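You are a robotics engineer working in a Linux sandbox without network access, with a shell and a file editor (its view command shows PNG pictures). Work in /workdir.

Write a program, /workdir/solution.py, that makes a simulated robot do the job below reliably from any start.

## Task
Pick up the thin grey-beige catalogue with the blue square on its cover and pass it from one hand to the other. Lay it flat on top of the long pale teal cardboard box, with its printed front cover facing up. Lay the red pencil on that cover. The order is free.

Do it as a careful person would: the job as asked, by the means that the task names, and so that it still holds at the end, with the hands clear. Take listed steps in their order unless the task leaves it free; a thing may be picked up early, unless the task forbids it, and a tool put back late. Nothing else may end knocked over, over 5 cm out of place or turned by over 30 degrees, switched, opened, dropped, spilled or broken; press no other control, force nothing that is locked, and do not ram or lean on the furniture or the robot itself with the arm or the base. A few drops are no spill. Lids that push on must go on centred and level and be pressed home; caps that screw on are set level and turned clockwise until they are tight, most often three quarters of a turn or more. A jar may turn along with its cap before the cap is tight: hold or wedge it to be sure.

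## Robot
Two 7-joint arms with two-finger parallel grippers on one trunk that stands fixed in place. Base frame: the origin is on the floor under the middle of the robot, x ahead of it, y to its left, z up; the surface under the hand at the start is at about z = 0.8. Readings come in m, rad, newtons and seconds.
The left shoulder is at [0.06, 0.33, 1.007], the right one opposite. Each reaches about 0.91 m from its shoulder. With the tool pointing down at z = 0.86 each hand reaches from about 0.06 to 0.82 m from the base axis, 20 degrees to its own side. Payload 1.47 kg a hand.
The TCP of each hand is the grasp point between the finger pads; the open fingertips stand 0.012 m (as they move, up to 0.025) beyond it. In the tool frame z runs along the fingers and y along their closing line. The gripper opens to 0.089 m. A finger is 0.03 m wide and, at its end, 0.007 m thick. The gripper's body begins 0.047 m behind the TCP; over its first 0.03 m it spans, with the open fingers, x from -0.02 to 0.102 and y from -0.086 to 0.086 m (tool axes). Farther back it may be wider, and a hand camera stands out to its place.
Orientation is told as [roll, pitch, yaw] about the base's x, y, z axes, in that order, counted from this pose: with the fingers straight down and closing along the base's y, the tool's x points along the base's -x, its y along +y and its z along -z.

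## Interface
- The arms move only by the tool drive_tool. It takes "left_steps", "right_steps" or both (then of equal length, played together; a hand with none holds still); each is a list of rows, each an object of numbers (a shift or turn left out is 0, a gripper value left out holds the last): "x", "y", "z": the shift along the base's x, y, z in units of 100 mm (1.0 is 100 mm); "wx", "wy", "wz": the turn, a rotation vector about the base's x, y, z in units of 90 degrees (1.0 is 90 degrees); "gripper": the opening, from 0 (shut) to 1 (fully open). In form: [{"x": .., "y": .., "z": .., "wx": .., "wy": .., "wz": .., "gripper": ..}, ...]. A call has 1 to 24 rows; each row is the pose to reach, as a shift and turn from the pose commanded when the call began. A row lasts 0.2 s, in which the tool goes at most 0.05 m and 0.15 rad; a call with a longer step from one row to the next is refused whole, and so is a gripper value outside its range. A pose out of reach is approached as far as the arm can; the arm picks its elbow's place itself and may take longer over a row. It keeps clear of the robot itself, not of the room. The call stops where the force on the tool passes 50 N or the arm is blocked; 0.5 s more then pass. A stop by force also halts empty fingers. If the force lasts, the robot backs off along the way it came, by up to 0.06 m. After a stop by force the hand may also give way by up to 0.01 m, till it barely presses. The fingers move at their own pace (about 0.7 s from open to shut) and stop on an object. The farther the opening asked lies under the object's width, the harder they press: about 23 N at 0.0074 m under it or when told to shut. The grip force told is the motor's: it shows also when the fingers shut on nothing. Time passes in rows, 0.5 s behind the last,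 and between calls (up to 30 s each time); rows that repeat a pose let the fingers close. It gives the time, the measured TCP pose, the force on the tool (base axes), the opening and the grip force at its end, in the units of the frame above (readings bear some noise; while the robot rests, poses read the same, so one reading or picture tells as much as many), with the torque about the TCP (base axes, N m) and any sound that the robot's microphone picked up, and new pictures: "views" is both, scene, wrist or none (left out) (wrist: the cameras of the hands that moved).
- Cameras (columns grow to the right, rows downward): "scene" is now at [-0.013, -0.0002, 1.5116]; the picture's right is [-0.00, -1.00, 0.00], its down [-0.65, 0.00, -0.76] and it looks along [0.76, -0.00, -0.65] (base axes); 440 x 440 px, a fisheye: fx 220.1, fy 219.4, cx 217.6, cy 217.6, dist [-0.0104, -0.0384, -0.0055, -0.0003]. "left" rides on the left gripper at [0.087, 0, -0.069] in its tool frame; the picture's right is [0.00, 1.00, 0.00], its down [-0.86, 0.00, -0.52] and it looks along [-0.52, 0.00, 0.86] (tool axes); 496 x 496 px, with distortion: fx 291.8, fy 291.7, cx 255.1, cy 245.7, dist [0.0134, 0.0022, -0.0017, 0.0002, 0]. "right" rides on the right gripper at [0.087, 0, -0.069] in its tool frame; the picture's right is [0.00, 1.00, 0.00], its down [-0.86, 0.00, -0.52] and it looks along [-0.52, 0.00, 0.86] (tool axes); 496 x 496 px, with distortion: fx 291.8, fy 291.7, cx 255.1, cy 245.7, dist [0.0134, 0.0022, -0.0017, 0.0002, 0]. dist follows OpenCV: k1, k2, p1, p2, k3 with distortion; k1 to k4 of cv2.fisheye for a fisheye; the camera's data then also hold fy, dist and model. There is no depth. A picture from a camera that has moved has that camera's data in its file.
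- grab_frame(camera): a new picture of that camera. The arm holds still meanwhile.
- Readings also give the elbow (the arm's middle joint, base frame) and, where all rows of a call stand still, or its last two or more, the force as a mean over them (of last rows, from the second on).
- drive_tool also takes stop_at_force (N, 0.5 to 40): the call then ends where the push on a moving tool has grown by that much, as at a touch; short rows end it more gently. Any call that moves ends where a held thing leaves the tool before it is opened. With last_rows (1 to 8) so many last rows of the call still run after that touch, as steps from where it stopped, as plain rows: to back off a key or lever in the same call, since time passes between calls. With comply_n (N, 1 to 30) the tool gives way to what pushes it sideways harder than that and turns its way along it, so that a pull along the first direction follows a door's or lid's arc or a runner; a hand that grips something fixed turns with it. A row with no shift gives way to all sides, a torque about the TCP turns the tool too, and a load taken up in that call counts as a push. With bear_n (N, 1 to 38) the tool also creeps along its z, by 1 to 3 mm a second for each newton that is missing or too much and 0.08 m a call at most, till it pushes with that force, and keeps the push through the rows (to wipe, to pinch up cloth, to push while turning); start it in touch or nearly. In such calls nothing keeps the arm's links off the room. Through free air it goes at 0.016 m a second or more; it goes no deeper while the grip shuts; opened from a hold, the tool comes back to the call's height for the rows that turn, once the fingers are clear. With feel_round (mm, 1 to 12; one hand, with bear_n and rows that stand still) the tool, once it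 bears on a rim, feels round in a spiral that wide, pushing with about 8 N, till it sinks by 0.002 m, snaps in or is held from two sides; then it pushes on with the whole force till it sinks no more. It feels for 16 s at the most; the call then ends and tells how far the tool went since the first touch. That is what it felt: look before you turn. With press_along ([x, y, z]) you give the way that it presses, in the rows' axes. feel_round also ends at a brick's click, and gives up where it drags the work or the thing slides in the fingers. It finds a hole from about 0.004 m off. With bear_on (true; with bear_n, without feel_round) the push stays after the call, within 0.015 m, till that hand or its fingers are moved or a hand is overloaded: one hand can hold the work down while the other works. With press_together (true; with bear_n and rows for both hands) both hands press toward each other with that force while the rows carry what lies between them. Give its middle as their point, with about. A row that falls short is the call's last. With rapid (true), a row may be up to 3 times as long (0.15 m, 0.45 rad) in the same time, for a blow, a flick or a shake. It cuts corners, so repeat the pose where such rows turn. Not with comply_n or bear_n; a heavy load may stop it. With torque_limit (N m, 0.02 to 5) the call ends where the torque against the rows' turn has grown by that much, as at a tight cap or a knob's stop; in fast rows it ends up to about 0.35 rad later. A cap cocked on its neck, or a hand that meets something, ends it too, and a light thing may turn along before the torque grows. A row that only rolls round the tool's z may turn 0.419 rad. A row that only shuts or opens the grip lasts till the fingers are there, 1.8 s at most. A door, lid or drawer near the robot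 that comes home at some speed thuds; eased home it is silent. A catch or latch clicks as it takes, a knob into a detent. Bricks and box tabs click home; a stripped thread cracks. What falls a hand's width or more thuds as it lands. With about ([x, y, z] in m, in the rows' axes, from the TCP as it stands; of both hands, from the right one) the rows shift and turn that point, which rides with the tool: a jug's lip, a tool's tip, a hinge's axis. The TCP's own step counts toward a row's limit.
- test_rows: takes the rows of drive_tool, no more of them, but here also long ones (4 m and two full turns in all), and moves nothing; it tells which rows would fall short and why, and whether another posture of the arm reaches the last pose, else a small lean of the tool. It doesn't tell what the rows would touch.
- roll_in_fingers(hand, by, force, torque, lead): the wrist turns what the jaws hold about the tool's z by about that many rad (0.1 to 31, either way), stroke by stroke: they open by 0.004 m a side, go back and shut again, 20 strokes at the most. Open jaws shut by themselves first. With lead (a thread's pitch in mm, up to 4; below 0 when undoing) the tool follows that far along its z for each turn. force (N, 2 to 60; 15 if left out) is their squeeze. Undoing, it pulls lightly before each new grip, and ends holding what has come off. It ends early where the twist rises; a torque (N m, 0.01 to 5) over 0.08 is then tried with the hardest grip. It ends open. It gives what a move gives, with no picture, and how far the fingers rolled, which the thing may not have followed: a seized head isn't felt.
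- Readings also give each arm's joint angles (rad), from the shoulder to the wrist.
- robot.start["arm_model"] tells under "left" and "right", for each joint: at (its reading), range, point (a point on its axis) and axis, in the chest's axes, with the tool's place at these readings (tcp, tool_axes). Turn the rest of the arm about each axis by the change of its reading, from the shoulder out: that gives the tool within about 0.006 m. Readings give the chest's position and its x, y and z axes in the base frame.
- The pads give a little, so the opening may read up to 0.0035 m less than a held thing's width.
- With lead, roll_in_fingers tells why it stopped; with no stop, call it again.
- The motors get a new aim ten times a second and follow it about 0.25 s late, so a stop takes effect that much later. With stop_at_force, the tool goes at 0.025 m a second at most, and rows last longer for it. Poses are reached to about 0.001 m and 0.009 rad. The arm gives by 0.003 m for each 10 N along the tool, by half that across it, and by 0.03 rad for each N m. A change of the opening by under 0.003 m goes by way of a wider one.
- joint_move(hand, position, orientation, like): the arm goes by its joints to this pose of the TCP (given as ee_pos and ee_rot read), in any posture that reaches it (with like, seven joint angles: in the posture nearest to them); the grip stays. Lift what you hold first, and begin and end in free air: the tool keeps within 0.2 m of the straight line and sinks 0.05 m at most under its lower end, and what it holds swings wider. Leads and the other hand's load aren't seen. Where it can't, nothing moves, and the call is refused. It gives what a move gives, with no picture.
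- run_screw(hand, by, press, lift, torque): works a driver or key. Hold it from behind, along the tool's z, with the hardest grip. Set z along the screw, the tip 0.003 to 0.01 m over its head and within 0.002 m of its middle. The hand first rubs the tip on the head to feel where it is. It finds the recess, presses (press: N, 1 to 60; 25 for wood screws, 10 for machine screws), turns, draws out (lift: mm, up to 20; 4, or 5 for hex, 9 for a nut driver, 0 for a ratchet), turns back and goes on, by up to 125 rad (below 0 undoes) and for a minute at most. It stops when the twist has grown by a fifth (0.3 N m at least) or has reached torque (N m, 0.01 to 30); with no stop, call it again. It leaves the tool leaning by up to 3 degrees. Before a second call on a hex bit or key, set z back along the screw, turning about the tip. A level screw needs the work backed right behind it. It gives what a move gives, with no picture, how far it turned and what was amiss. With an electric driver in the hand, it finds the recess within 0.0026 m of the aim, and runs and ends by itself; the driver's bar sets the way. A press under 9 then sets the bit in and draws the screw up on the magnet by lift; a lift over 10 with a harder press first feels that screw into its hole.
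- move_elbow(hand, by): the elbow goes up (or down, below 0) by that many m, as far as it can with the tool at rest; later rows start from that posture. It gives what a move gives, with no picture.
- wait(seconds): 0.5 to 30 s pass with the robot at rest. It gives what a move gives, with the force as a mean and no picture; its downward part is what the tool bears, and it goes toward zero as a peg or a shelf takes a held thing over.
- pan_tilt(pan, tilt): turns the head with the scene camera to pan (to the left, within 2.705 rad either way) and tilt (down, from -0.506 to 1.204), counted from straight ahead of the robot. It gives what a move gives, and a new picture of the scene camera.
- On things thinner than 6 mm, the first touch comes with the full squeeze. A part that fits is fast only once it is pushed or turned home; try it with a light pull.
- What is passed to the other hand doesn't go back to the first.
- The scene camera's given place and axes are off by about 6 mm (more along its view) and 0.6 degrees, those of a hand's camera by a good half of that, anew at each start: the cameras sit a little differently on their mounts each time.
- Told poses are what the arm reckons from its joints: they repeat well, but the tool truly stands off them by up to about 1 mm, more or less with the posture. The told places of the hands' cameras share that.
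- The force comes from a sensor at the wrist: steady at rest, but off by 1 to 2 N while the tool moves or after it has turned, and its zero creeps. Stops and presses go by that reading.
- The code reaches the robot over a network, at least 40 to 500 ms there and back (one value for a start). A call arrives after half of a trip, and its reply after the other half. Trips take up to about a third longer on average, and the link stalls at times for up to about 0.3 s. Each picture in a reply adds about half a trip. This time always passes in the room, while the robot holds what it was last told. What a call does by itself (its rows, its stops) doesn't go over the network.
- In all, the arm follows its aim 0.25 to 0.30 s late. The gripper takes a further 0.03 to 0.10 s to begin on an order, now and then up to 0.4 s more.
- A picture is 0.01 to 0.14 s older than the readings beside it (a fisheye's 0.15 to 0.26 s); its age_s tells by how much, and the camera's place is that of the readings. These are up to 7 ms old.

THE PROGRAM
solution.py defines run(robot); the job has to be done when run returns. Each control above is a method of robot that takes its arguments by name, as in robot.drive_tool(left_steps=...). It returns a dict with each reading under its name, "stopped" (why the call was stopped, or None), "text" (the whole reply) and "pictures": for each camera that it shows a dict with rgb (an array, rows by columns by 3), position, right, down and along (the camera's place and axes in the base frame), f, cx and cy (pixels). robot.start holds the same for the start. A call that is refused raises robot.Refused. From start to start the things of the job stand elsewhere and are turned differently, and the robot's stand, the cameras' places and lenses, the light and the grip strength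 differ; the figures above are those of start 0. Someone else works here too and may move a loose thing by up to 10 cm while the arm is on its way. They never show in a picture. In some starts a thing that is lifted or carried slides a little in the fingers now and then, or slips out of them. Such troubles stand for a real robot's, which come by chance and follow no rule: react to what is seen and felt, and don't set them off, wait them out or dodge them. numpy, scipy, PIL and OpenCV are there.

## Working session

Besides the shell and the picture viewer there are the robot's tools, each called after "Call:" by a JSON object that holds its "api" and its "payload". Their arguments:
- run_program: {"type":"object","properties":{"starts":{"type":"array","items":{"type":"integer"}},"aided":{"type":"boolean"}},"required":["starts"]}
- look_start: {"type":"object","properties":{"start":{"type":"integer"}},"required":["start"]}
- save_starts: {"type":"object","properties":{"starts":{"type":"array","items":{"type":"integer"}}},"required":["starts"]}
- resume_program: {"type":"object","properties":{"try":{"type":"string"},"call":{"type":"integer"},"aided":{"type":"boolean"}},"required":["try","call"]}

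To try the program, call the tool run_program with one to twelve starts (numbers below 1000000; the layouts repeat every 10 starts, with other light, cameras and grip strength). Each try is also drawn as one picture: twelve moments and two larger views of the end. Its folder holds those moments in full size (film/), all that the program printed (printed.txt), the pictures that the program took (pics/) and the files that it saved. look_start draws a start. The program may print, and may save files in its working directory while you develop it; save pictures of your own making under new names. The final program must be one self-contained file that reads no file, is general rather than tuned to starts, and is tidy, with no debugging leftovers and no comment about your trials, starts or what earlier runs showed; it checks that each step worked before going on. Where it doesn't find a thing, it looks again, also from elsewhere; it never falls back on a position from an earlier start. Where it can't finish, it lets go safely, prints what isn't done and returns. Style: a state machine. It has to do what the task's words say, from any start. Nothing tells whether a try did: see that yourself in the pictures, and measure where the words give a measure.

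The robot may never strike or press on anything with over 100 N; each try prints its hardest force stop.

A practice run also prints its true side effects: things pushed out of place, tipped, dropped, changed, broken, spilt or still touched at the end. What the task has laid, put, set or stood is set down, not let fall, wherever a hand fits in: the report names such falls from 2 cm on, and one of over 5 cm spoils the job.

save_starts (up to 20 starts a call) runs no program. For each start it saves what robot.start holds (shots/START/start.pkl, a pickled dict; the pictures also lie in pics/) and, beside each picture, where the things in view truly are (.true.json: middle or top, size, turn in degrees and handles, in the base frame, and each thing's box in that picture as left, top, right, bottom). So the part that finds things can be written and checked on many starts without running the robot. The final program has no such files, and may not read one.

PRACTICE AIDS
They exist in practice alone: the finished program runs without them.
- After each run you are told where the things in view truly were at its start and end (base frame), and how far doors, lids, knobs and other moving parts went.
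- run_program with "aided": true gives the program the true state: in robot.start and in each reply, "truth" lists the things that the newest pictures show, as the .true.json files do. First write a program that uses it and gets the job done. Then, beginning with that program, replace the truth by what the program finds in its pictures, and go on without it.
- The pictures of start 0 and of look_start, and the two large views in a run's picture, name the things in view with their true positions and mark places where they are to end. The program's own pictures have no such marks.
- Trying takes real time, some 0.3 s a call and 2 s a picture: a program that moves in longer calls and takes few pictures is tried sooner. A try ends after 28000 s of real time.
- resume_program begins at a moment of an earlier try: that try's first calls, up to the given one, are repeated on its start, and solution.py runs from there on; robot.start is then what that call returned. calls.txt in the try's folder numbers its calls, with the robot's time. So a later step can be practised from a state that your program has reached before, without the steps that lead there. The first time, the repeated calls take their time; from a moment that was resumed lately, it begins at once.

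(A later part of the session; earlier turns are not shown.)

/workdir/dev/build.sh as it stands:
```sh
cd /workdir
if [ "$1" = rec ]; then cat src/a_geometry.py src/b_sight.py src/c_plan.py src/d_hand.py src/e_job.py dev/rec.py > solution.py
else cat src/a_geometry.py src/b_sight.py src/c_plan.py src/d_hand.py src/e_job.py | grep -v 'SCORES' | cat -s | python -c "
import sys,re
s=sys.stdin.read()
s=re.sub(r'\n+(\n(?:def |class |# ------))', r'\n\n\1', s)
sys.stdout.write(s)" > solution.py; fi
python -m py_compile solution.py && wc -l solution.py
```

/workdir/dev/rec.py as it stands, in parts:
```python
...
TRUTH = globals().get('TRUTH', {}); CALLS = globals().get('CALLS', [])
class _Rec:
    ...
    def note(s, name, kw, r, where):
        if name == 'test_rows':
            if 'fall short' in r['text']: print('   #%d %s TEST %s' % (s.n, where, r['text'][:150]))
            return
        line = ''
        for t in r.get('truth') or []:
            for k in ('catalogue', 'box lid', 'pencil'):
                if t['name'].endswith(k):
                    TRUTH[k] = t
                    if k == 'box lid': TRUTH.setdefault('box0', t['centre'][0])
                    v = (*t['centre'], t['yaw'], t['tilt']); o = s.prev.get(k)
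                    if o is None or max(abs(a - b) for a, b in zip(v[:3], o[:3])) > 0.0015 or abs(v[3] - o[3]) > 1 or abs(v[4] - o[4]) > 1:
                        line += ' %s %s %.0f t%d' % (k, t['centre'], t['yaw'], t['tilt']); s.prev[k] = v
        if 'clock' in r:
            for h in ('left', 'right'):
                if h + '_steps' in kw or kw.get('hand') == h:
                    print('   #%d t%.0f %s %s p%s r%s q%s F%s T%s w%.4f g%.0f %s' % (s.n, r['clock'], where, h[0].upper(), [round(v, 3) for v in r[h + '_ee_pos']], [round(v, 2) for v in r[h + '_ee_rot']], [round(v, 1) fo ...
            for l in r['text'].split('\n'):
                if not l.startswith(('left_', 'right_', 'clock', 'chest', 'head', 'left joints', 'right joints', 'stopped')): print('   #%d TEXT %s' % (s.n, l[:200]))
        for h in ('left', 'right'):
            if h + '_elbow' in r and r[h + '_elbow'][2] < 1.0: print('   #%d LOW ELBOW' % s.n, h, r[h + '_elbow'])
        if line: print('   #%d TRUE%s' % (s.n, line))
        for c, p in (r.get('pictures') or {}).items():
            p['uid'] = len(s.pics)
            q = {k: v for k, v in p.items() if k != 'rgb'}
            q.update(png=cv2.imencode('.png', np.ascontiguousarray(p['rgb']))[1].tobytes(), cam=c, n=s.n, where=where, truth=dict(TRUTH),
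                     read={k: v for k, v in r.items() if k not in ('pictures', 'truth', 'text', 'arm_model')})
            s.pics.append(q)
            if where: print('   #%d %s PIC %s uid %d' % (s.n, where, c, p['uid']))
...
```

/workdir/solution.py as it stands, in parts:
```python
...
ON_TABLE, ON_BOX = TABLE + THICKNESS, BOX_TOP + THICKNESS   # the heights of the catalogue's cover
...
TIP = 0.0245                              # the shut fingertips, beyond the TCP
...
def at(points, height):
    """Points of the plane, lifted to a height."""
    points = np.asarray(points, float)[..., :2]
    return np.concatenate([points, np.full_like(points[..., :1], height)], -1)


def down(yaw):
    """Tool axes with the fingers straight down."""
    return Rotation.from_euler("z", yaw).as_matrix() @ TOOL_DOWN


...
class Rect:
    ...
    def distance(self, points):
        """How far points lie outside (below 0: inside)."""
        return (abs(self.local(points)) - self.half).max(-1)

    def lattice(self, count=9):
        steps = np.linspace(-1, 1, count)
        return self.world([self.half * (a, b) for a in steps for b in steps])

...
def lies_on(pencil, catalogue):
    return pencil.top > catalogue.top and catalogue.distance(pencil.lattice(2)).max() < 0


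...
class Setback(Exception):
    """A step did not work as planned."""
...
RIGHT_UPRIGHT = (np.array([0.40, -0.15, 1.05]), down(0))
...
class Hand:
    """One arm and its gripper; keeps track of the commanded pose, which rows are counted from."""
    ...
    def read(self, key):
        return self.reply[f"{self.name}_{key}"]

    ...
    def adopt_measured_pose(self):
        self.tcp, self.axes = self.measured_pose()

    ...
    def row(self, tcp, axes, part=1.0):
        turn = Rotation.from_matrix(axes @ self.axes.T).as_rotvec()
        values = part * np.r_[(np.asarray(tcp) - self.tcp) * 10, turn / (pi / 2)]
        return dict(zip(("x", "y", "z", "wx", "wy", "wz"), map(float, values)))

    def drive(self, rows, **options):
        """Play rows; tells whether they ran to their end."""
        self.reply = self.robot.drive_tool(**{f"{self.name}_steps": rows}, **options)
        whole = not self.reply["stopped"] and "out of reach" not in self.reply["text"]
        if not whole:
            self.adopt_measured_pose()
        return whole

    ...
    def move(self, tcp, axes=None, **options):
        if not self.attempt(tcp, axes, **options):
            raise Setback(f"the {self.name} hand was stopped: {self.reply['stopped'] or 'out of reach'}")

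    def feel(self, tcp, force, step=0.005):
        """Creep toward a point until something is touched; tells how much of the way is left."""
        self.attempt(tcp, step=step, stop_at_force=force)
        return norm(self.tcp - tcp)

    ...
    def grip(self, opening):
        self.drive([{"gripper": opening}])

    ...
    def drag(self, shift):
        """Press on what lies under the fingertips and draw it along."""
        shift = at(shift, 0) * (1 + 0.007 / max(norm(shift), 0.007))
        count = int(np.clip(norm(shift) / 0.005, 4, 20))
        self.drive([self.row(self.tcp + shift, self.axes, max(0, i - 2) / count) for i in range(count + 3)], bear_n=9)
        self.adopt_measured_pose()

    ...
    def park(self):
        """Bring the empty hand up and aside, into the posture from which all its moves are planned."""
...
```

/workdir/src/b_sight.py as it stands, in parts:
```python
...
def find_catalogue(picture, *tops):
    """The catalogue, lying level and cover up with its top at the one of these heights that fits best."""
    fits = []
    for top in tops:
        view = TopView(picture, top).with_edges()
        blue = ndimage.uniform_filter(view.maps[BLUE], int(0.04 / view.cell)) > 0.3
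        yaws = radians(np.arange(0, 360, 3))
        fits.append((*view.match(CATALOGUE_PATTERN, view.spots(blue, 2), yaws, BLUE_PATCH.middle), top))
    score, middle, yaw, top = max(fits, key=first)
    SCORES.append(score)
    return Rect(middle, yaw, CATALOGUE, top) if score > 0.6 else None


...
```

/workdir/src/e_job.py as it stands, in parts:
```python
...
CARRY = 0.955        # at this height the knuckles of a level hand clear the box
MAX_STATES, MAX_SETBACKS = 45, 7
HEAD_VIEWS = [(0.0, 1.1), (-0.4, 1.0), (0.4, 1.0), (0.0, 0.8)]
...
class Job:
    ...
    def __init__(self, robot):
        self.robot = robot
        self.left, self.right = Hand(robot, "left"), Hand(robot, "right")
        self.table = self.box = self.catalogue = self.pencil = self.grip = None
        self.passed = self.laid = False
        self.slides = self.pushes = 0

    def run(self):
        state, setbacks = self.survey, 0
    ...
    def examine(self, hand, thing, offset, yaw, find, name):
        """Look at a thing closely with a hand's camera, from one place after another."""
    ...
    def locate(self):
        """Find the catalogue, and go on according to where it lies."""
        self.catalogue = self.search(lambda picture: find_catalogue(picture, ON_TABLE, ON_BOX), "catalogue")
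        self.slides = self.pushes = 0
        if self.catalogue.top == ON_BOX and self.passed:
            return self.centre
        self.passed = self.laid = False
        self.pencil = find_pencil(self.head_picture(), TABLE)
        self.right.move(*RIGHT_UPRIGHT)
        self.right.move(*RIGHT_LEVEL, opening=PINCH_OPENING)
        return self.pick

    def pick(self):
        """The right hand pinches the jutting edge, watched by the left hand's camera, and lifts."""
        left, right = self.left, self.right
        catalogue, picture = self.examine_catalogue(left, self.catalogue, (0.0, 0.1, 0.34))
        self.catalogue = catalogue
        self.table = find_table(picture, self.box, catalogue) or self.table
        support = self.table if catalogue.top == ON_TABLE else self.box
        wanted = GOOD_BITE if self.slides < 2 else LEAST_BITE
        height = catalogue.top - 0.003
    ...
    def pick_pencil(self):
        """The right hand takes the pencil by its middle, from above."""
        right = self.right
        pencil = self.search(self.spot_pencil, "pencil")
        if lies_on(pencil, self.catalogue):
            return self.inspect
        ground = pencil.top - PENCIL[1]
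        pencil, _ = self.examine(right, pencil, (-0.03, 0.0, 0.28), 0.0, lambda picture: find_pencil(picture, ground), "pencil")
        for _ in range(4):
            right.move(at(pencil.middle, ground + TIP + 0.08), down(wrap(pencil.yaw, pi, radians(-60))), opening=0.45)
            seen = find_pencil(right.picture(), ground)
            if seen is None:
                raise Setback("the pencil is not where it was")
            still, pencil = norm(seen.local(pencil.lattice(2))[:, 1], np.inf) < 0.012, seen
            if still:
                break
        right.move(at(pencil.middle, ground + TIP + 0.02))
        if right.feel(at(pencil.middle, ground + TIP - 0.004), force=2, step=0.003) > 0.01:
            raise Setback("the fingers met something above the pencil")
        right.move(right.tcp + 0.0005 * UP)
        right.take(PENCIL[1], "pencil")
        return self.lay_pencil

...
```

View /workdir/pics/m.png

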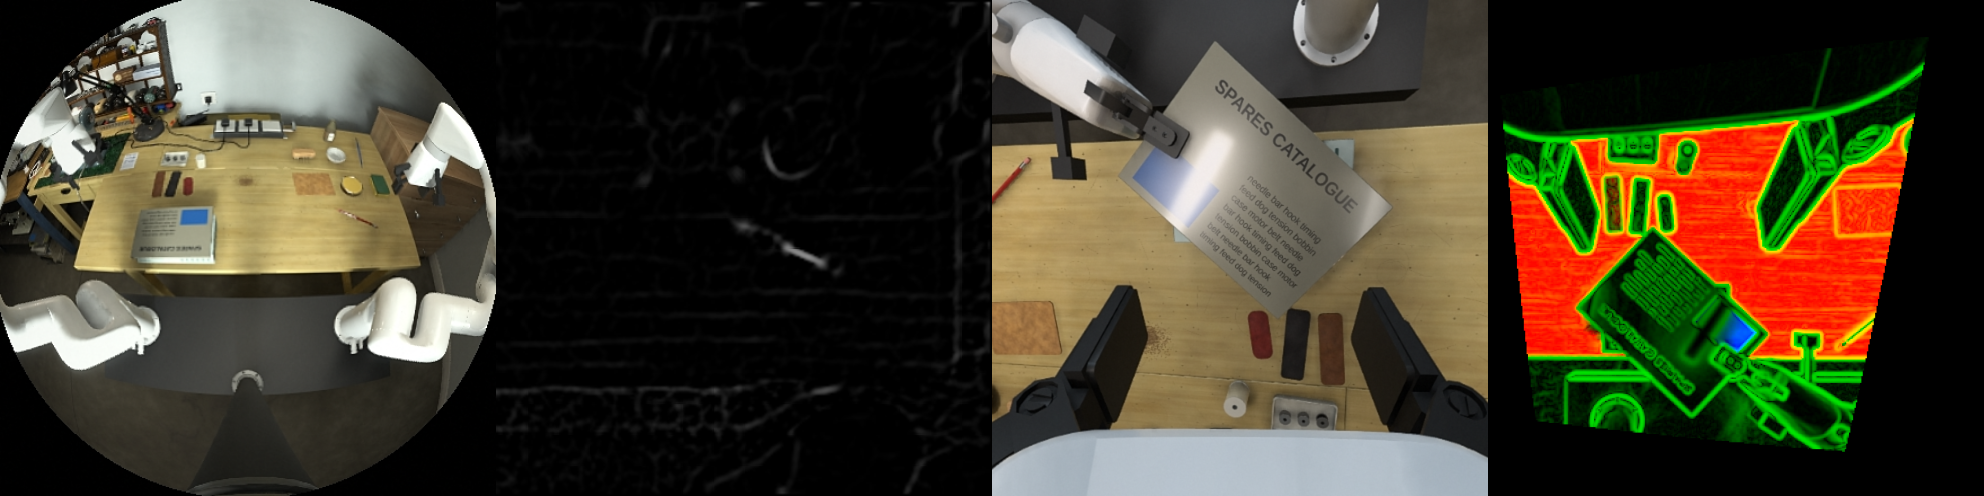

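```bash
cd /workdir; python - <<'E'
s=open('src/b_sight.py').read()
s=s.replace("int(0.04 / view.cell)) > 0.3","int(0.05 / view.cell)) > 0.1")
open('src/b_sight.py','w').write(s)
j=open('src/e_job.py').read()
j=j.replace('''        if lies_on(pencil, self.catalogue):
            return self.inspect
        ground''','''        ground''')
j=j.replace('''        self.passed = self.laid = False
        self.pencil = find''','''        self.passed = self.laid = False
        if self.box.distance(self.catalogue.lattice()).min() < -0.02:
            return self.pull_off
        self.pencil = find''')
j=j.replace('''    def pick(self):''','''    def pull_off(self):
        """The right hand's shut fingertips draw a catalogue that fell on or against the box back to the table."""
        right = self.right
        right.move(*RIGHT_UPRIGHT)
        catalogue, _ = self.examine(right, self.catalogue, (0.0, 0.0, 0.34), 0.0,
                                    lambda picture: find_catalogue(picture, *FALLEN), "catalogue")
        way = np.array([self.box.middle[0] + 0.02, self.box.middle[1] - 0.4]) - catalogue.middle
        way /= norm(way)
        shift = next(step * way for step in np.arange(0.02, 0.5, 0.01)
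                     if self.box.distance(catalogue.lattice() + step * way).min() > 0.03)
        touch = catalogue.middle + 0.02 * way
        right.move(at(touch, ON_BOX + TIP + 0.03), down(0), opening=0.0)
        right.feel(at(touch, ON_TABLE + TIP - 0.004), force=3)
        right.drag(shift)
        right.park()
        return self.locate

    def pick(self):''')
j=j.replace("find_catalogue(picture, ON_TABLE, ON_BOX), \"catalogue\")\n        self.slides","find_catalogue(picture, *FALLEN), \"catalogue\")\n        self.slides")
j=j.replace("MAX_STATES, MAX","FALLEN = (ON_TABLE, (ON_TABLE + ON_BOX) / 2, ON_BOX)   # flat on the table, leaning on the box, flat on the box\nMAX_STATES, MAX")
open('src/e_job.py','w').write(j)
E
cat > dev/inject.py <<'E'

# ---- practice-only: let things go on purpose, to try the recovery ----
import sys as _s
_move = Hand.move
_done = []
def _inj(self, tcp, axes=None, **o):
    fr = _s._getframe(1); name = fr.f_code.co_name
    job = fr.f_locals.get('self')
    if not _done and axes is not None and name in ('lay_pencil', 'carry'):
        key = int(round(TRUTH['box0'] * 100)), int(round(TRUTH['layout'] * 1000))
        kind, d = PLAN.get(key[1], (None, 0))
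        if kind == name:
            _done.append(1)
            if name == 'lay_pencil':
                part = (job.box.middle[1] - 0.125 - d - self.tcp[1]) / (tcp[1] - self.tcp[1])
            else: part = d
            rv = Rotation.from_matrix(axes @ self.axes.T).as_rotvec()
            _move(self, self.tcp + part * (tcp - self.tcp), Rotation.from_rotvec(rv * part).as_matrix() @ self.axes, **o)
            if name == 'lay_pencil': self.grip(0.3)
            else:
                r = self.row(self.tcp - 0.06 * self.axes[:, 2], self.axes)
                self.drive([{'gripper': 0.3}, {'gripper': 0.3}, dict(r, gripper=0.3), dict(r, gripper=0.3)], rapid=True); self.adopt_measured_pose()
            self.grip(0.0)
            raise Setback('DROP %s %s' % (kind, d))
    return _move(self, tcp, axes, **o)
Hand.move = _inj
# keyed by the pencil's y at the start
_K = {0: -324, 1: -448, 2: -226, 3: -441, 4: -388, 5: -273, 6: -246, 7: -74, 8: -281, 9: -304}
PLAN = {_K[k] + e: v for k, v in PLANS.items() for e in (-1, 0, 1)}
E
sed -i "s/if k == 'box lid': TRUTH.setdefault('box0', t\['centre'\]\[0\])/if k == 'box lid': TRUTH.setdefault('box0', t['centre'][0])\n                    if k == 'pencil': TRUTH.setdefault('layout', t['centre'][1])/" dev/rec.py
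bash dev/build.sh rec
(echo "PLANS={0:('lay_pencil',0.08),1:('lay_pencil',0.05),2:('lay_pencil',0.02),3:('lay_pencil',-0.02),4:('carry',0.3),5:('carry',0.5),6:('carry',0.75),9:('carry',1.0)}"; cat dev/inject.py) >> solution.py
```

```text
1048 solution.py
```

Call:
{"api": "run_program", "payload": {"starts": [30,31,32,33,34,25,36,29], "aided": true}}

```text
start 30: the program ran to its end; ended at 591 s after 368 calls; force stops 0; side effects: catalogue was dragged, not carried; picture: runs/019_start30/film.png
truly, at the start (base frame, m): spares catalogue middle [0.367, -0.104, 0.805], turned 165.0 degrees; buttonhole kit box lid middle [0.37, 0.22, 0.834], turned -90.0 degrees; pencil middle [0.457, -0.324, 0.804], turned -69.0 degrees; leather tab middle [0.61, 0.215, 0.801], turned -83.0 degrees; leather strap middle [0.625, 0.275, 0.801], turned -95.0 degrees; leather panel middle [0.62, -0.25, 0.801], turned -87.0 degrees; heavy thread spool middle [0.72, 0.175, 0.822], turned -90.0 degrees; leather strap middle [0.63, 0.335, 0.801], turned -86.0 degrees; leather wax tin middle [0.61, -0.4, 0.811], turned -90.0 degrees; empty bobbin middle [0.76, 0.258, 0.809], turned -90.0 degrees; empty bobbin middle [0.76, 0.29, 0.809], turned -90.0 degrees; bobbin tray middle [0.76, 0.29, 0.806], turned -94.0 degrees; full bobbin middle [0.76, 0.322, 0.809], turned -90.0 degrees; sponge middle [0.62, -0.53, 0.816]
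truly, at the end (base frame, m): spares catalogue middle [0.435, -0.119, 0.805], turned 165.0 degrees; buttonhole kit box lid middle [0.37, 0.22, 0.834], turned -90.0 degrees; pencil middle [0.457, -0.324, 0.804], turned -69.0 degrees; leather wax tin middle [0.61, -0.4, 0.811], turned -90.0 degrees; leather strap middle [0.63, 0.335, 0.801], turned -86.0 degrees; sponge middle [0.62, -0.53, 0.816]; leather strap middle [0.625, 0.275, 0.801], turned -95.0 degrees; leather tab middle [0.61, 0.215, 0.801], turned -83.0 degrees; leather panel middle [0.62, -0.25, 0.801], turned -87.0 degrees
pick: the catalogue is not where it was | pick: the catalogue is not where it was | pick: the catalogue is not where it was | pick: the catalogue is not where it was | pick: the catalogue is not where it was | Not done: pass the catalogue, lay it on the box, lay the pencil on it cpu 128

start 31: the program ran to its end; ended at 268 s after 134 calls; force stops 0; side effects: none; picture: runs/019_start31/film.png
truly, at the start (base frame, m): spares catalogue middle [0.346, -0.175, 0.805], turned 86.0 degrees; buttonhole kit box lid middle [0.37, 0.17, 0.834], turned -90.0 degrees; pencil middle [0.465, -0.448, 0.804], turned -92.0 degrees; leather panel middle [0.62, -0.3, 0.801], turned -87.0 degrees; leather wax tin middle [0.61, -0.45, 0.811], turned -90.0 degrees; leather tab middle [0.61, 0.165, 0.801], turned -83.0 degrees; heavy thread spool middle [0.72, 0.125, 0.822], turned -90.0 degrees; sponge middle [0.62, -0.58, 0.816]; leather strap middle [0.625, 0.225, 0.801], turned -95.0 degrees; nail brush middle [0.77, -0.28, 0.817], turned -85.0 degrees; dip dish middle [0.77, -0.42, 0.815], turned -90.0 degrees; leather strap middle [0.63, 0.285, 0.801], turned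 -86.0 degrees
truly, at the end (base frame, m): spares catalogue middle [0.373, 0.164, 0.868], turned 90.0 degrees; buttonhole kit box lid middle [0.37, 0.17, 0.834], turned -90.0 degrees; pencil middle [0.373, 0.166, 0.878], turned -90.0 degrees; leather wax tin middle [0.61, -0.45, 0.811], turned -90.0 degrees; leather strap middle [0.63, 0.285, 0.801], turned -86.0 degrees; leather panel middle [0.62, -0.3, 0.801], turned -87.0 degrees; sponge middle [0.62, -0.58, 0.816]; leather strap middle [0.625, 0.225, 0.801], turned -95.0 degrees
truly, parts that move: knee lever turns from 0 (shut) to 12 (open) degrees: -0 at the start, -0 to -0 on the way, -0 at the end
lay_pencil: DROP lay_pencil 0.05 | DONE cpu 37

start 32: the program ran to its end; ended at 269 s after 133 calls; force stops 0; side effects: none; picture: runs/019_start32/film.png
truly, at the start (base frame, m): spares catalogue middle [0.322, -0.074, 0.805], turned 179.0 degrees; buttonhole kit box lid middle [0.32, 0.22, 0.834], turned -90.0 degrees; pencil middle [0.401, -0.226, 0.804], turned -26.0 degrees; leather tab middle [0.56, 0.215, 0.801], turned -83.0 degrees; leather strap middle [0.575, 0.275, 0.801], turned -95.0 degrees; leather panel middle [0.57, -0.25, 0.801], turned -87.0 degrees; leather strap middle [0.58, 0.335, 0.801], turned -86.0 degrees; heavy thread spool middle [0.67, 0.175, 0.822], turned -90.0 degrees; leather wax tin middle [0.56, -0.4, 0.811], turned -90.0 degrees; empty bobbin middle [0.71, 0.258, 0.809], turned -90.0 degrees; empty bobbin middle [0.71, 0.29, 0.809], turned -90.0 degrees; bobbin tray middle [0.71, 0.29, 0.806], turned -94.0 degrees; full bobbin middle [0.71, 0.322, 0.809], turned -90.0 degrees; nail brush middle [0.72, -0.23, 0.817], turned -85.0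 degrees; sponge middle [0.57, -0.53, 0.816]
truly, at the end (base frame, m): spares catalogue middle [0.314, 0.219, 0.868], turned -90.0 degrees; buttonhole kit box lid middle [0.32, 0.22, 0.834], turned -90.0 degrees; pencil middle [0.308, 0.219, 0.878], turned -90.0 degrees; leather wax tin middle [0.56, -0.4, 0.811], turned -90.0 degrees; leather strap middle [0.58, 0.335, 0.801], turned -86.0 degrees; sponge middle [0.57, -0.53, 0.816]; leather strap middle [0.575, 0.275, 0.801], turned -95.0 degrees; leather panel middle [0.57, -0.25, 0.801], turned -87.0 degrees; leather tab middle [0.56, 0.215, 0.801], turned -83.0 degrees
truly, parts that move: knee lever turns from 0 (shut) to 12 (open) degrees: -0 at the start, -0 to -0 on the way, -0 at the end
lay_pencil: DROP lay_pencil 0.02 | DONE cpu 34

start 33: the program ran to its end; ended at 276 s after 141 calls; force stops 0; side effects: none; picture: runs/019_start33/film.png
truly, at the start (base frame, m): spares catalogue middle [0.319, -0.109, 0.805], turned -35.0 degrees; buttonhole kit box lid middle [0.32, 0.17, 0.834], turned -90.0 degrees; pencil middle [0.385, -0.441, 0.804], turned 28.0 degrees; leather panel middle [0.57, -0.3, 0.801], turned -87.0 degrees; leather wax tin middle [0.56, -0.45, 0.811], turned -90.0 degrees; leather tab middle [0.56, 0.165, 0.801], turned -83.0 degrees; heavy thread spool middle [0.67, 0.125, 0.822], turned -90.0 degrees; leather strap middle [0.575, 0.225, 0.801], turned -95.0 degrees; sponge middle [0.57, -0.58, 0.816]; nail brush middle [0.72, -0.28, 0.817], turned -85.0 degrees; leather strap middle [0.58, 0.285, 0.801], turned -86.0 degrees; dip dish middle [0.72, -0.42, 0.815], turned -90.0 degrees; empty bobbin middle [0.71, 0.24, 0.809], turned -90.0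 degrees
truly, at the end (base frame, m): spares catalogue middle [0.321, 0.164, 0.868], turned 90.0 degrees; buttonhole kit box lid middle [0.32, 0.17, 0.834], turned -90.0 degrees; pencil middle [0.321, 0.159, 0.878], turned -91.0 degrees; leather wax tin middle [0.56, -0.45, 0.811], turned -90.0 degrees; leather strap middle [0.58, 0.285, 0.801], turned -86.0 degrees; leather panel middle [0.57, -0.3, 0.801], turned -87.0 degrees; sponge middle [0.57, -0.58, 0.816]; leather strap middle [0.575, 0.225, 0.801], turned -95.0 degrees; leather tab middle [0.56, 0.165, 0.801], turned -83.0 degrees
truly, parts that move: knee lever turns from 0 (shut) to 12 (open) degrees: -0 at the start, -0 to -0 on the way, -0 at the end
lay_pencil: DROP lay_pencil -0.02 | DONE cpu 34

start 34: the program ran to its end; ended at 204 s after 108 calls; force stops 0; side effects: none; picture: runs/019_start34/film.png
truly, at the start (base frame, m): spares catalogue middle [0.317, -0.095, 0.805], turned 23.0 degrees; buttonhole kit box lid middle [0.32, 0.22, 0.834], turned -90.0 degrees; pencil middle [0.419, -0.388, 0.804], turned 64.0 degrees; leather tab middle [0.56, 0.215, 0.801], turned -83.0 degrees; heavy thread spool middle [0.67, 0.175, 0.822], turned -90.0 degrees; leather strap middle [0.575, 0.275, 0.801], turned -95.0 degrees; leather wax tin middle [0.56, -0.4, 0.811], turned -90.0 degrees; leather strap middle [0.58, 0.335, 0.801], turned -86.0 degrees; leather panel middle [0.57, -0.25, 0.801], turned -87.0 degrees; sponge middle [0.57, -0.53, 0.816]; bobbin tray middle [0.71, 0.29, 0.806], turned -94.0 degrees; dip dish middle [0.72, -0.37, 0.815], turned -90.0 degrees; nail brush middle [0.72, -0.23, 0.817], turned -85.0 degrees
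truly, at the end (base frame, m): spares catalogue middle [0.32, 0.214, 0.868], turned 91.0 degrees; buttonhole kit box lid middle [0.319, 0.219, 0.834], turned -91.0 degrees; pencil middle [0.318, 0.22, 0.878], turned 91.0 degrees; leather wax tin middle [0.56, -0.4, 0.811], turned -90.0 degrees; leather strap middle [0.58, 0.335, 0.801], turned -86.0 degrees; sponge middle [0.57, -0.53, 0.816]; leather strap middle [0.575, 0.275, 0.801], turned -95.0 degrees; leather tab middle [0.56, 0.215, 0.801], turned -83.0 degrees; leather panel middle [0.57, -0.25, 0.801], turned -87.0 degrees
truly, parts that move: knee lever turns from 0 (shut) to 12 (open) degrees: -0 at the start, -0 to -0 on the way, -0 at the end
carry: DROP carry 0.3 | DONE cpu 25

start 25: the program ran to its end; ended at 584 s after 212 calls; force stops 0; side effects: none; picture: runs/019_start25/film.png
truly, at the start (base frame, m): spares catalogue middle [0.313, -0.024, 0.805], turned 169.0 degrees; buttonhole kit box lid middle [0.32, 0.22, 0.834], turned -90.0 degrees; pencil middle [0.308, -0.273, 0.804], turned 51.0 degrees; leather tab middle [0.56, 0.215, 0.801], turned -83.0 degrees; leather panel middle [0.57, -0.25, 0.801], turned -87.0 degrees; heavy thread spool middle [0.67, 0.175, 0.822], turned -90.0 degrees; leather strap middle [0.575, 0.275, 0.801], turned -95.0 degrees; leather wax tin middle [0.56, -0.4, 0.811], turned -90.0 degrees; leather strap middle [0.58, 0.335, 0.801], turned -86.0 degrees; empty bobbin middle [0.71, 0.258, 0.809], turned -90.0 degrees; nail brush middle [0.72, -0.23, 0.817], turned -85.0 degrees; bobbin tray middle [0.71, 0.29, 0.806], turned -94.0 degrees; dip dish middle [0.72, -0.37, 0.815], turned -90.0 degrees; sponge middle [0.57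, -0.53, 0.816]
truly, at the end (base frame, m): spares catalogue middle [0.322, 0.215, 0.868], turned -89.0 degrees; buttonhole kit box lid middle [0.32, 0.227, 0.834], turned -89.0 degrees; pencil middle [0.321, 0.223, 0.878], turned 91.0 degrees; leather wax tin middle [0.56, -0.4, 0.811], turned -90.0 degrees; leather strap middle [0.58, 0.335, 0.801], turned -86.0 degrees; sponge middle [0.57, -0.53, 0.816]; leather strap middle [0.575, 0.275, 0.801], turned -95.0 degrees; leather tab middle [0.56, 0.215, 0.801], turned -83.0 degrees; leather panel middle [0.57, -0.25, 0.801], turned -87.0 degrees
truly, parts that move: knee lever turns from 0 (shut) to 12 (open) degrees: -0 at the start, -0 to -0 on the way, -0 at the end
carry: DROP carry 0.5 | DONE cpu 83

start 36: the program ran to its end; ended at 270 s after 127 calls; force stops 0; side effects: none; picture: runs/019_start36/film.png
truly, at the start (base frame, m): spares catalogue middle [0.304, -0.055, 0.805], turned 0.0 degrees; buttonhole kit box lid middle [0.32, 0.22, 0.834], turned -90.0 degrees; pencil middle [0.307, -0.246, 0.804], turned -51.0 degrees; leather wax tin middle [0.56, -0.4, 0.811], turned -90.0 degrees; leather panel middle [0.57, -0.25, 0.801], turned -87.0 degrees; leather tab middle [0.56, 0.215, 0.801], turned -83.0 degrees; dip dish middle [0.72, -0.37, 0.815], turned -90.0 degrees; nail brush middle [0.72, -0.23, 0.817], turned -85.0 degrees; sponge middle [0.57, -0.53, 0.816]; leather strap middle [0.575, 0.275, 0.801], turned -95.0 degrees; heavy thread spool middle [0.67, 0.175, 0.822], turned -90.0 degrees; leather strap middle [0.58, 0.335, 0.801], turned -86.0 degrees; sewing machine oil bottle middle [0.85, -0.37, 0.856], turned -90.0 degrees; empty bobbin middle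 [0.71, 0.258, 0.809], turned -90.0 degrees; bobbin tray middle [0.71, 0.29, 0.806], turned -94.0 degrees; art brush middle [0.79, -0.51, 0.805], turned -10.0 degrees
truly, at the end (base frame, m): spares catalogue middle [0.318, 0.223, 0.868], turned 90.0 degrees; buttonhole kit box lid middle [0.32, 0.22, 0.834], turned -90.0 degrees; pencil middle [0.317, 0.224, 0.878], turned -90.0 degrees; leather wax tin middle [0.56, -0.4, 0.811], turned -90.0 degrees; leather strap middle [0.58, 0.335, 0.801], turned -86.0 degrees; sponge middle [0.57, -0.53, 0.816]; leather strap middle [0.575, 0.275, 0.801], turned -95.0 degrees; leather panel middle [0.57, -0.25, 0.801], turned -87.0 degrees; leather tab middle [0.56, 0.215, 0.801], turned -83.0 degrees
truly, parts that move: knee lever turns from 0 (shut) to 12 (open) degrees: -0 at the start, -0 to -0 on the way, -0 at the end
carry: DROP carry 0.75 | DONE cpu 32

start 29: the program ran to its end; ended at 939 s after 418 calls; force stops 0; side effects: none; picture: runs/019_start29/film.png
truly, at the start (base frame, m): spares catalogue middle [0.36, -0.054, 0.805], turned 171.0 degrees; buttonhole kit box lid middle [0.37, 0.22, 0.834], turned -90.0 degrees; pencil middle [0.33, -0.304, 0.804], turned -135.0 degrees; leather panel middle [0.62, -0.25, 0.801], turned -87.0 degrees; leather wax tin middle [0.61, -0.4, 0.811], turned -90.0 degrees; nail brush middle [0.77, -0.23, 0.817], turned -85.0 degrees; leather tab middle [0.61, 0.215, 0.801], turned -83.0 degrees; dip dish middle [0.77, -0.37, 0.815], turned -90.0 degrees; leather strap middle [0.625, 0.275, 0.801], turned -95.0 degrees; sponge middle [0.62, -0.53, 0.816]; heavy thread spool middle [0.72, 0.175, 0.822], turned -90.0 degrees; leather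 strap middle [0.63, 0.335, 0.801], turned -86.0 degrees; sewing machine oil bottle middle [0.9, -0.37, 0.856], turned -90.0 degrees; empty bobbin middle [0.76, 0.258, 0.809], turned -90.0 degrees; empty bobbin middle [0.76, 0.29, 0.809], turned -90.0 degrees; bobbin tray middle [0.76, 0.29, 0.806], turned -94.0 degrees
truly, at the end (base frame, m): spares catalogue middle [0.448, 0.012, 0.805], turned -180.0 degrees; buttonhole kit box lid middle [0.371, 0.223, 0.834], turned -90.0 degrees; pencil middle [0.33, -0.304, 0.804], turned -135.0 degrees; leather wax tin middle [0.61, -0.4, 0.811], turned -90.0 degrees; leather strap middle [0.63, 0.335, 0.801], turned -86.0 degrees; sponge middle [0.62, -0.53, 0.816]; leather strap middle [0.625, 0.275, 0.801], turned -95.0 degrees; leather tab middle [0.61, 0.215, 0.801], turned -83.0 degrees; leather panel middle [0.62, -0.25, 0.801], turned -87.0 degrees
pull_off: the right hand was stopped: out of reach | pick: the catalogue is not where it was | pick: the catalogue is not where it was | pick: the catalogue is not where it was | pick: the catalogue is not where it was | Not done: pass the catalogue, lay it on the box, lay the pencil on it cpu 194
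```

```bash
cd /workdir; grep -v "^   #[0-9]* t\|TEST" runs/019_start30/log.txt | cut -c1-130 | sed -n 8,62p
```

```text
   #  SEE find_catalogue uid 5  score 1.05 err [13. -0.] -0.6 top 0.843
   #8 locate PIC scene uid 6
   #  SEE find_pencil uid 6  score 0.35 err [20.  9.] 1.0 top 0.808
   #12 pick PIC left uid 7
   #  SEE find_catalogue uid 7  score 0.64 err [14. -6.] -2.0 top 0.843
   #  SEE find_table uid 7  score 0.33 err -3
   #17 pick PIC left uid 8
   #  SEE find_catalogue uid 8  score 0.63 err [15. -6.] -1.9 top 0.843
   #18 TRUE catalogue [0.381, -0.105, 0.805] 165 t0
   #19 pick PIC left uid 9
   #  SEE find_catalogue uid 9  score 0.66 err [18. -6.] -1.9 top 0.843
   #23 pick PIC left uid 10
   #  SEE find_catalogue uid 10  score 0.67 err [16. -7.] -1.9 top 0.843
   #  SEE find_table uid 10  score 0.31 err -3
   #28 pick PIC left uid 11
   #  SEE find_catalogue uid 11  score 0.66 err [16. -7.] -1.9 top 0.843
   #29 TRUE catalogue [0.394, -0.105, 0.805] 166 t0
   #30 pick PIC left uid 12
   #  SEE find_catalogue uid 12  score 0.66 err [15. -5.] -1.7 top 0.843
   #34 pick PIC left uid 13
   #  SEE find_catalogue uid 13  score 0.65 err [16. -7.] -2.6 top 0.843
   #  SEE find_table uid 13  score 0.27 err -3
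   #39 pick PIC left uid 14
   #  SEE find_catalogue uid 14  score 0.65 err [16. -7.] -2.6 top 0.843
   #40 TRUE catalogue [0.407, -0.111, 0.805] 165 t0
   #41 pick PIC left uid 15
   #  SEE find_catalogue uid 15  score 0.65 err [16. -7.] -1.7 top 0.843
   #45 pick PIC left uid 16
   #  SEE find_catalogue uid 16  score 0.66 err [16. -2.] 0.8 top 0.843
   #  SEE find_table uid 16  score 0.29 err -3
   #50 pick PIC left uid 17
   #  SEE find_catalogue uid 17  score 0.66 err [17. -2.] 0.6 top 0.843
   #51 TRUE catalogue [0.421, -0.115, 0.805] 165 t0
   #52 pick PIC left uid 18
   #  SEE find_catalogue uid 18  score 0.62 err [19. -8.] -2.0 top 0.843
   #56 pick PIC left uid 19
   #  SEE find_catalogue uid 19  score 0.61 err [19. -7.] -2.4 top 0.843
   #  SEE find_table uid 19  score 0.38 err -4
   #61 pick PIC left uid 20
   #  SEE find_catalogue uid 20  score 0.62 err [17. -6.] -0.6 top 0.843
   #62 TRUE catalogue [0.431, -0.118, 0.805] 165 t0
   #63 pick PIC left uid 21
   #  SEE find_catalogue uid 21  score 0.62 err [20. -8.] -2.7 top 0.843
   #67 pick PIC left uid 22
   #  SEE find_catalogue uid 22 NONE score 0.58 
   #69 pick PIC left uid 23
   #  SEE find_catalogue uid 23  score 0.60 err [ 18. -14.] -1.7 top 0.843
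   #  SEE find_table uid 23  score 0.33 err -2
   #74 pick PIC left uid 24
   #  SEE find_catalogue uid 24 NONE score 0.59 
   #78 pick PIC left uid 25
   #  SEE find_catalogue uid 25 NONE score 0.57 
   #80 pick PIC left uid 26
   #  SEE find_catalogue uid 26  score 0.62 err [ 18. -14.] -1.6 top 0.843
   #  SEE find_table uid 26  score 0.30 err -2
```

```bash
cd /workdir; for s in 25 29; do echo == $s; awk '/DROP/{f=1} f' runs/019_start$s/log.txt | grep -v "TEST\|PIC\|find_table\|regroup\|find_pencil" | grep "SEE\|TRUE\|^[a-z]\|TEXT\|pull_off" | sed 's/ q\[[^]]*\]//; s/ r\[[^]]*\]//; s/ T\[[^]]*\]//; s/, / /g; s/^ *//' | cut -c1-120 | head -34; done; for s in 31 32 33; do echo == $s; grep -B3 -A60 DROP runs/019_start$s/log.txt | grep "TRUE\|TEXT h" | cut -c1-100|head -4; done
```

```text
== 25
carry: DROP carry 0.5
#  SEE find_catalogue uid 10  score 0.73 err [-21. -32.] -13.9 top 0.811
#43 t101 pull_off R p[0.401 -0.15 1.051] F[-3.6 -0.5 2.9] w0.0888 g0 
#44 t103 pull_off R p[0.444 0.038 1.07] F[-4.9 1.3 3.0] w0.0888 g0 
#  SEE find_catalogue uid 11  score 0.70 err [ -1. -16.] -7.5 top 0.843
#46 t111 pull_off R p[0.412 0.047 0.929] F[-3.5 0.1 3.3] w0.0000 g17 
#47 t114 pull_off R p[0.411 0.048 0.881] F[0.0 -0.7 0.5] w0.0000 g18 STOP in row 12 (right hand): the force on the tool 
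#48 t120 pull_off R p[0.367 -0.091 0.824] F[0.7 1.2 2.3] w0.0000 g17 
#48 TRUE catalogue [0.385 0.02 0.838] -179 t22
#49 t122 pull_off R p[0.366 -0.093 0.999] F[0.0 -0.3 -0.3] w0.0000 g17 
#50 t125 pull_off R p[0.329 -0.421 1.079] F[0.0 0.1 -0.2] w0.0888 g0 
#  SEE find_catalogue uid 12  score 0.71 err [-6. -9.] -1.6 top 0.811
#52 t132 pull_off R p[0.4 -0.151 1.051] F[0.0 0.0 -0.2] w0.0888 g0 
#53 t134 pull_off R p[0.426 0.014 1.06] F[0.4 -0.1 0.2] w0.0888 g0 
#  SEE find_catalogue uid 13  score 0.70 err [-4. -6.] -1.0 top 0.843
#55 t143 pull_off R p[0.385 0.006 0.929] F[0.5 0.0 -0.1] w0.0000 g20 
#56 t147 pull_off R p[0.385 0.006 0.864] F[-0.1 -0.8 0.9] w0.0000 g20 STOP in row 15 (right hand): the force on the tool
#57 t150 pull_off R p[0.372 -0.049 0.841] F[0.2 0.4 6.7] w0.0000 g21 
#58 t152 pull_off R p[0.37 -0.05 0.997] F[-0.3 -0.2 0.4] w0.0000 g21 
#59 t156 pull_off R p[0.331 -0.419 1.081] F[0.0 0.0 -0.2] w0.0883 g0 
#  SEE find_catalogue uid 14  score 0.72 err [-6. -9.] -1.9 top 0.811
#61 t163 pull_off R p[0.4 -0.15 1.051] F[-0.3 -0.2 0.0] w0.0883 g0 
#62 t165 pull_off R p[0.426 0.013 1.063] F[0.0 -0.4 0.9] w0.0883 g0 
#  SEE find_catalogue uid 15  score 0.72 err [-4. -6.] -1.0 top 0.843
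#64 t174 pull_off R p[0.384 0.007 0.929] F[0.0 -0.3 0.0] w0.0000 g21 
#65 t178 pull_off R p[0.384 0.006 0.863] F[-0.2 -0.2 1.2] w0.0000 g20 STOP in row 15 (right hand): the force on the tool
#66 t182 pull_off R p[0.372 -0.047 0.842] F[-0.5 1.4 8.4] w0.0000 g20 
#66 TRUE box lid [0.32 0.222 0.834] -90 t0
#67 t184 pull_off R p[0.37 -0.049 0.997] F[0.2 0.1 -0.6] w0.0000 g20 
#68 t188 pull_off R p[0.33 -0.42 1.079] F[0.2 0.3 -0.4] w0.0888 g0 
#  SEE find_catalogue uid 16  score 0.73 err [-5. -9.] -1.6 top 0.811
#70 t194 pull_off R p[0.4 -0.15 1.049] F[0.3 0.2 -0.7] w0.0888 g0 
#71 t197 pull_off R p[0.427 0.014 1.06] F[-0.4 0.4 0.1] w0.0888 g0 
#  SEE find_catalogue uid 17  score 0.72 err [-3. -6.] -1.0 top 0.843
== 29
carry: DROP carry 1.0
#33 TRUE catalogue [0.348 0.181 0.912] -145 t22
#34 TRUE catalogue [0.325 0.149 0.868] -144 t0
#  SEE find_catalogue uid 10  score 0.98 err [3. 3.] -1.3 top 0.874
#42 t97 pull_off R p[0.401 -0.15 1.05] F[0.3 1.3 -0.3] w0.0888 g0 
#43 t99 pull_off R p[0.335 0.093 1.133] F[-0.3 1.7 -0.7] w0.0888 g0 
#  SEE find_catalogue uid 11  score 1.07 err [-3. -1.] -0.1 top 0.874
#45 t106 pull_off R p[0.332 0.13 0.944] F[-0.9 0.9 0.0] w0.0000 g17 
#45 TEXT right hand out of reach approached as far as the arm can: row 6 (row 6: joint 1 at its end (1 is at the shoulde
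pull_off: the right hand was stopped: out of reach
#49 TEXT right hand out of reach approached as far as the arm can: row 2 (row 2: joint 1 at its end (1 is at the shoulde
#  SEE find_catalogue uid 12  score 0.98 err [3. 3.] -1.3 top 0.874
#56 t126 pull_off R p[0.4 -0.149 1.051] F[0.4 1.3 -0.3] w0.0888 g0 
#57 t129 pull_off R p[0.335 0.093 1.132] F[0.1 1.7 -0.3] w0.0888 g0 
#  SEE find_catalogue uid 13  score 1.07 err [-3. -1.] -0.1 top 0.874
#59 t137 pull_off R p[0.33 0.132 0.928] F[-0.8 0.6 -0.2] w0.0000 g17 
#60 t140 pull_off R p[0.33 0.133 0.898] F[0.2 0.2 1.1] w0.0000 g15 STOP in row 8 (right hand): the force on the tool cha
#61 t145 pull_off R p[0.375 -0.1 0.842] F[0.2 0.8 0.4] w0.0000 g17 
#61 TRUE catalogue [0.338 0.05 0.851] -157 t22
#62 t147 pull_off R p[0.376 -0.1 1.0] F[0.1 0.5 -0.2] w0.0000 g16 
#63 t150 pull_off R p[0.33 -0.42 1.08] F[0.1 0.8 -0.1] w0.0888 g0 
#  SEE find_catalogue uid 14  score 0.72 err [-38.   8.] -2.9 top 0.811
#65 t157 pull_off R p[0.4 -0.151 1.05] F[0.1 0.3 -0.3] w0.0888 g0 
#66 t159 pull_off R p[0.411 0.039 1.061] F[0.1 0.2 0.1] w0.0888 g0 
#  SEE find_catalogue uid 15  score 0.76 err [-4. -7.] 0.3 top 0.843
#68 t166 pull_off R p[0.344 0.036 0.929] F[0.0 0.3 0.3] w0.0000 g15 
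#69 t169 pull_off R p[0.344 0.037 0.877] F[-0.6 -0.8 1.0] w0.0000 g15 STOP in row 13 (right hand): the force on the tool
#70 t175 pull_off R p[0.374 -0.092 0.824] F[-0.9 4.6 8.3] w0.0000 g15 
#71 t178 pull_off R p[0.373 -0.095 0.995] F[0.3 0.0 -0.1] w0.0000 g16 
#72 t180 pull_off R p[0.33 -0.42 1.08] F[0.2 -0.3 -0.4] w0.0888 g0 
#  SEE find_catalogue uid 16  score 0.71 err [-36.  10.] -4.0 top 0.811
#74 t186 pull_off R p[0.4 -0.152 1.05] F[0.1 0.3 0.0] w0.0888 g0 
#75 t188 pull_off R p[0.409 0.036 1.062] F[0.5 0.1 0.4] w0.0888 g0 
#  SEE find_catalogue uid 17  score 0.78 err [-5. -6.] 0.2 top 0.843
== 31
   #99 TRUE pencil [0.396, -0.042, 0.805] -92 t50
   #100 TRUE pencil [0.396, -0.042, 0.804] -92 t54
   #121 TRUE pencil [0.398, -0.042, 0.804] -93 t77
   #123 TRUE pencil [0.398, -0.043, 0.908] -93 t77
== 32
   #98 TRUE pencil [0.32, 0.018, 0.815] -44 t167
   #99 TRUE pencil [0.317, 0.015, 0.804] -43 t126
   #120 TRUE pencil [0.319, 0.016, 0.804] -43 t108
   #122 TRUE pencil [0.319, 0.015, 0.907] -43 t108
== 33
   #106 TRUE pencil [0.33, 0.063, 0.877] -71 t51
   #128 TRUE pencil [0.334, 0.065, 0.877] -71 t46
   #130 TRUE pencil [0.334, 0.065, 0.907] -71 t46
   #132 TRUE pencil [0.321, 0.159, 0.908] -91 t46
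```

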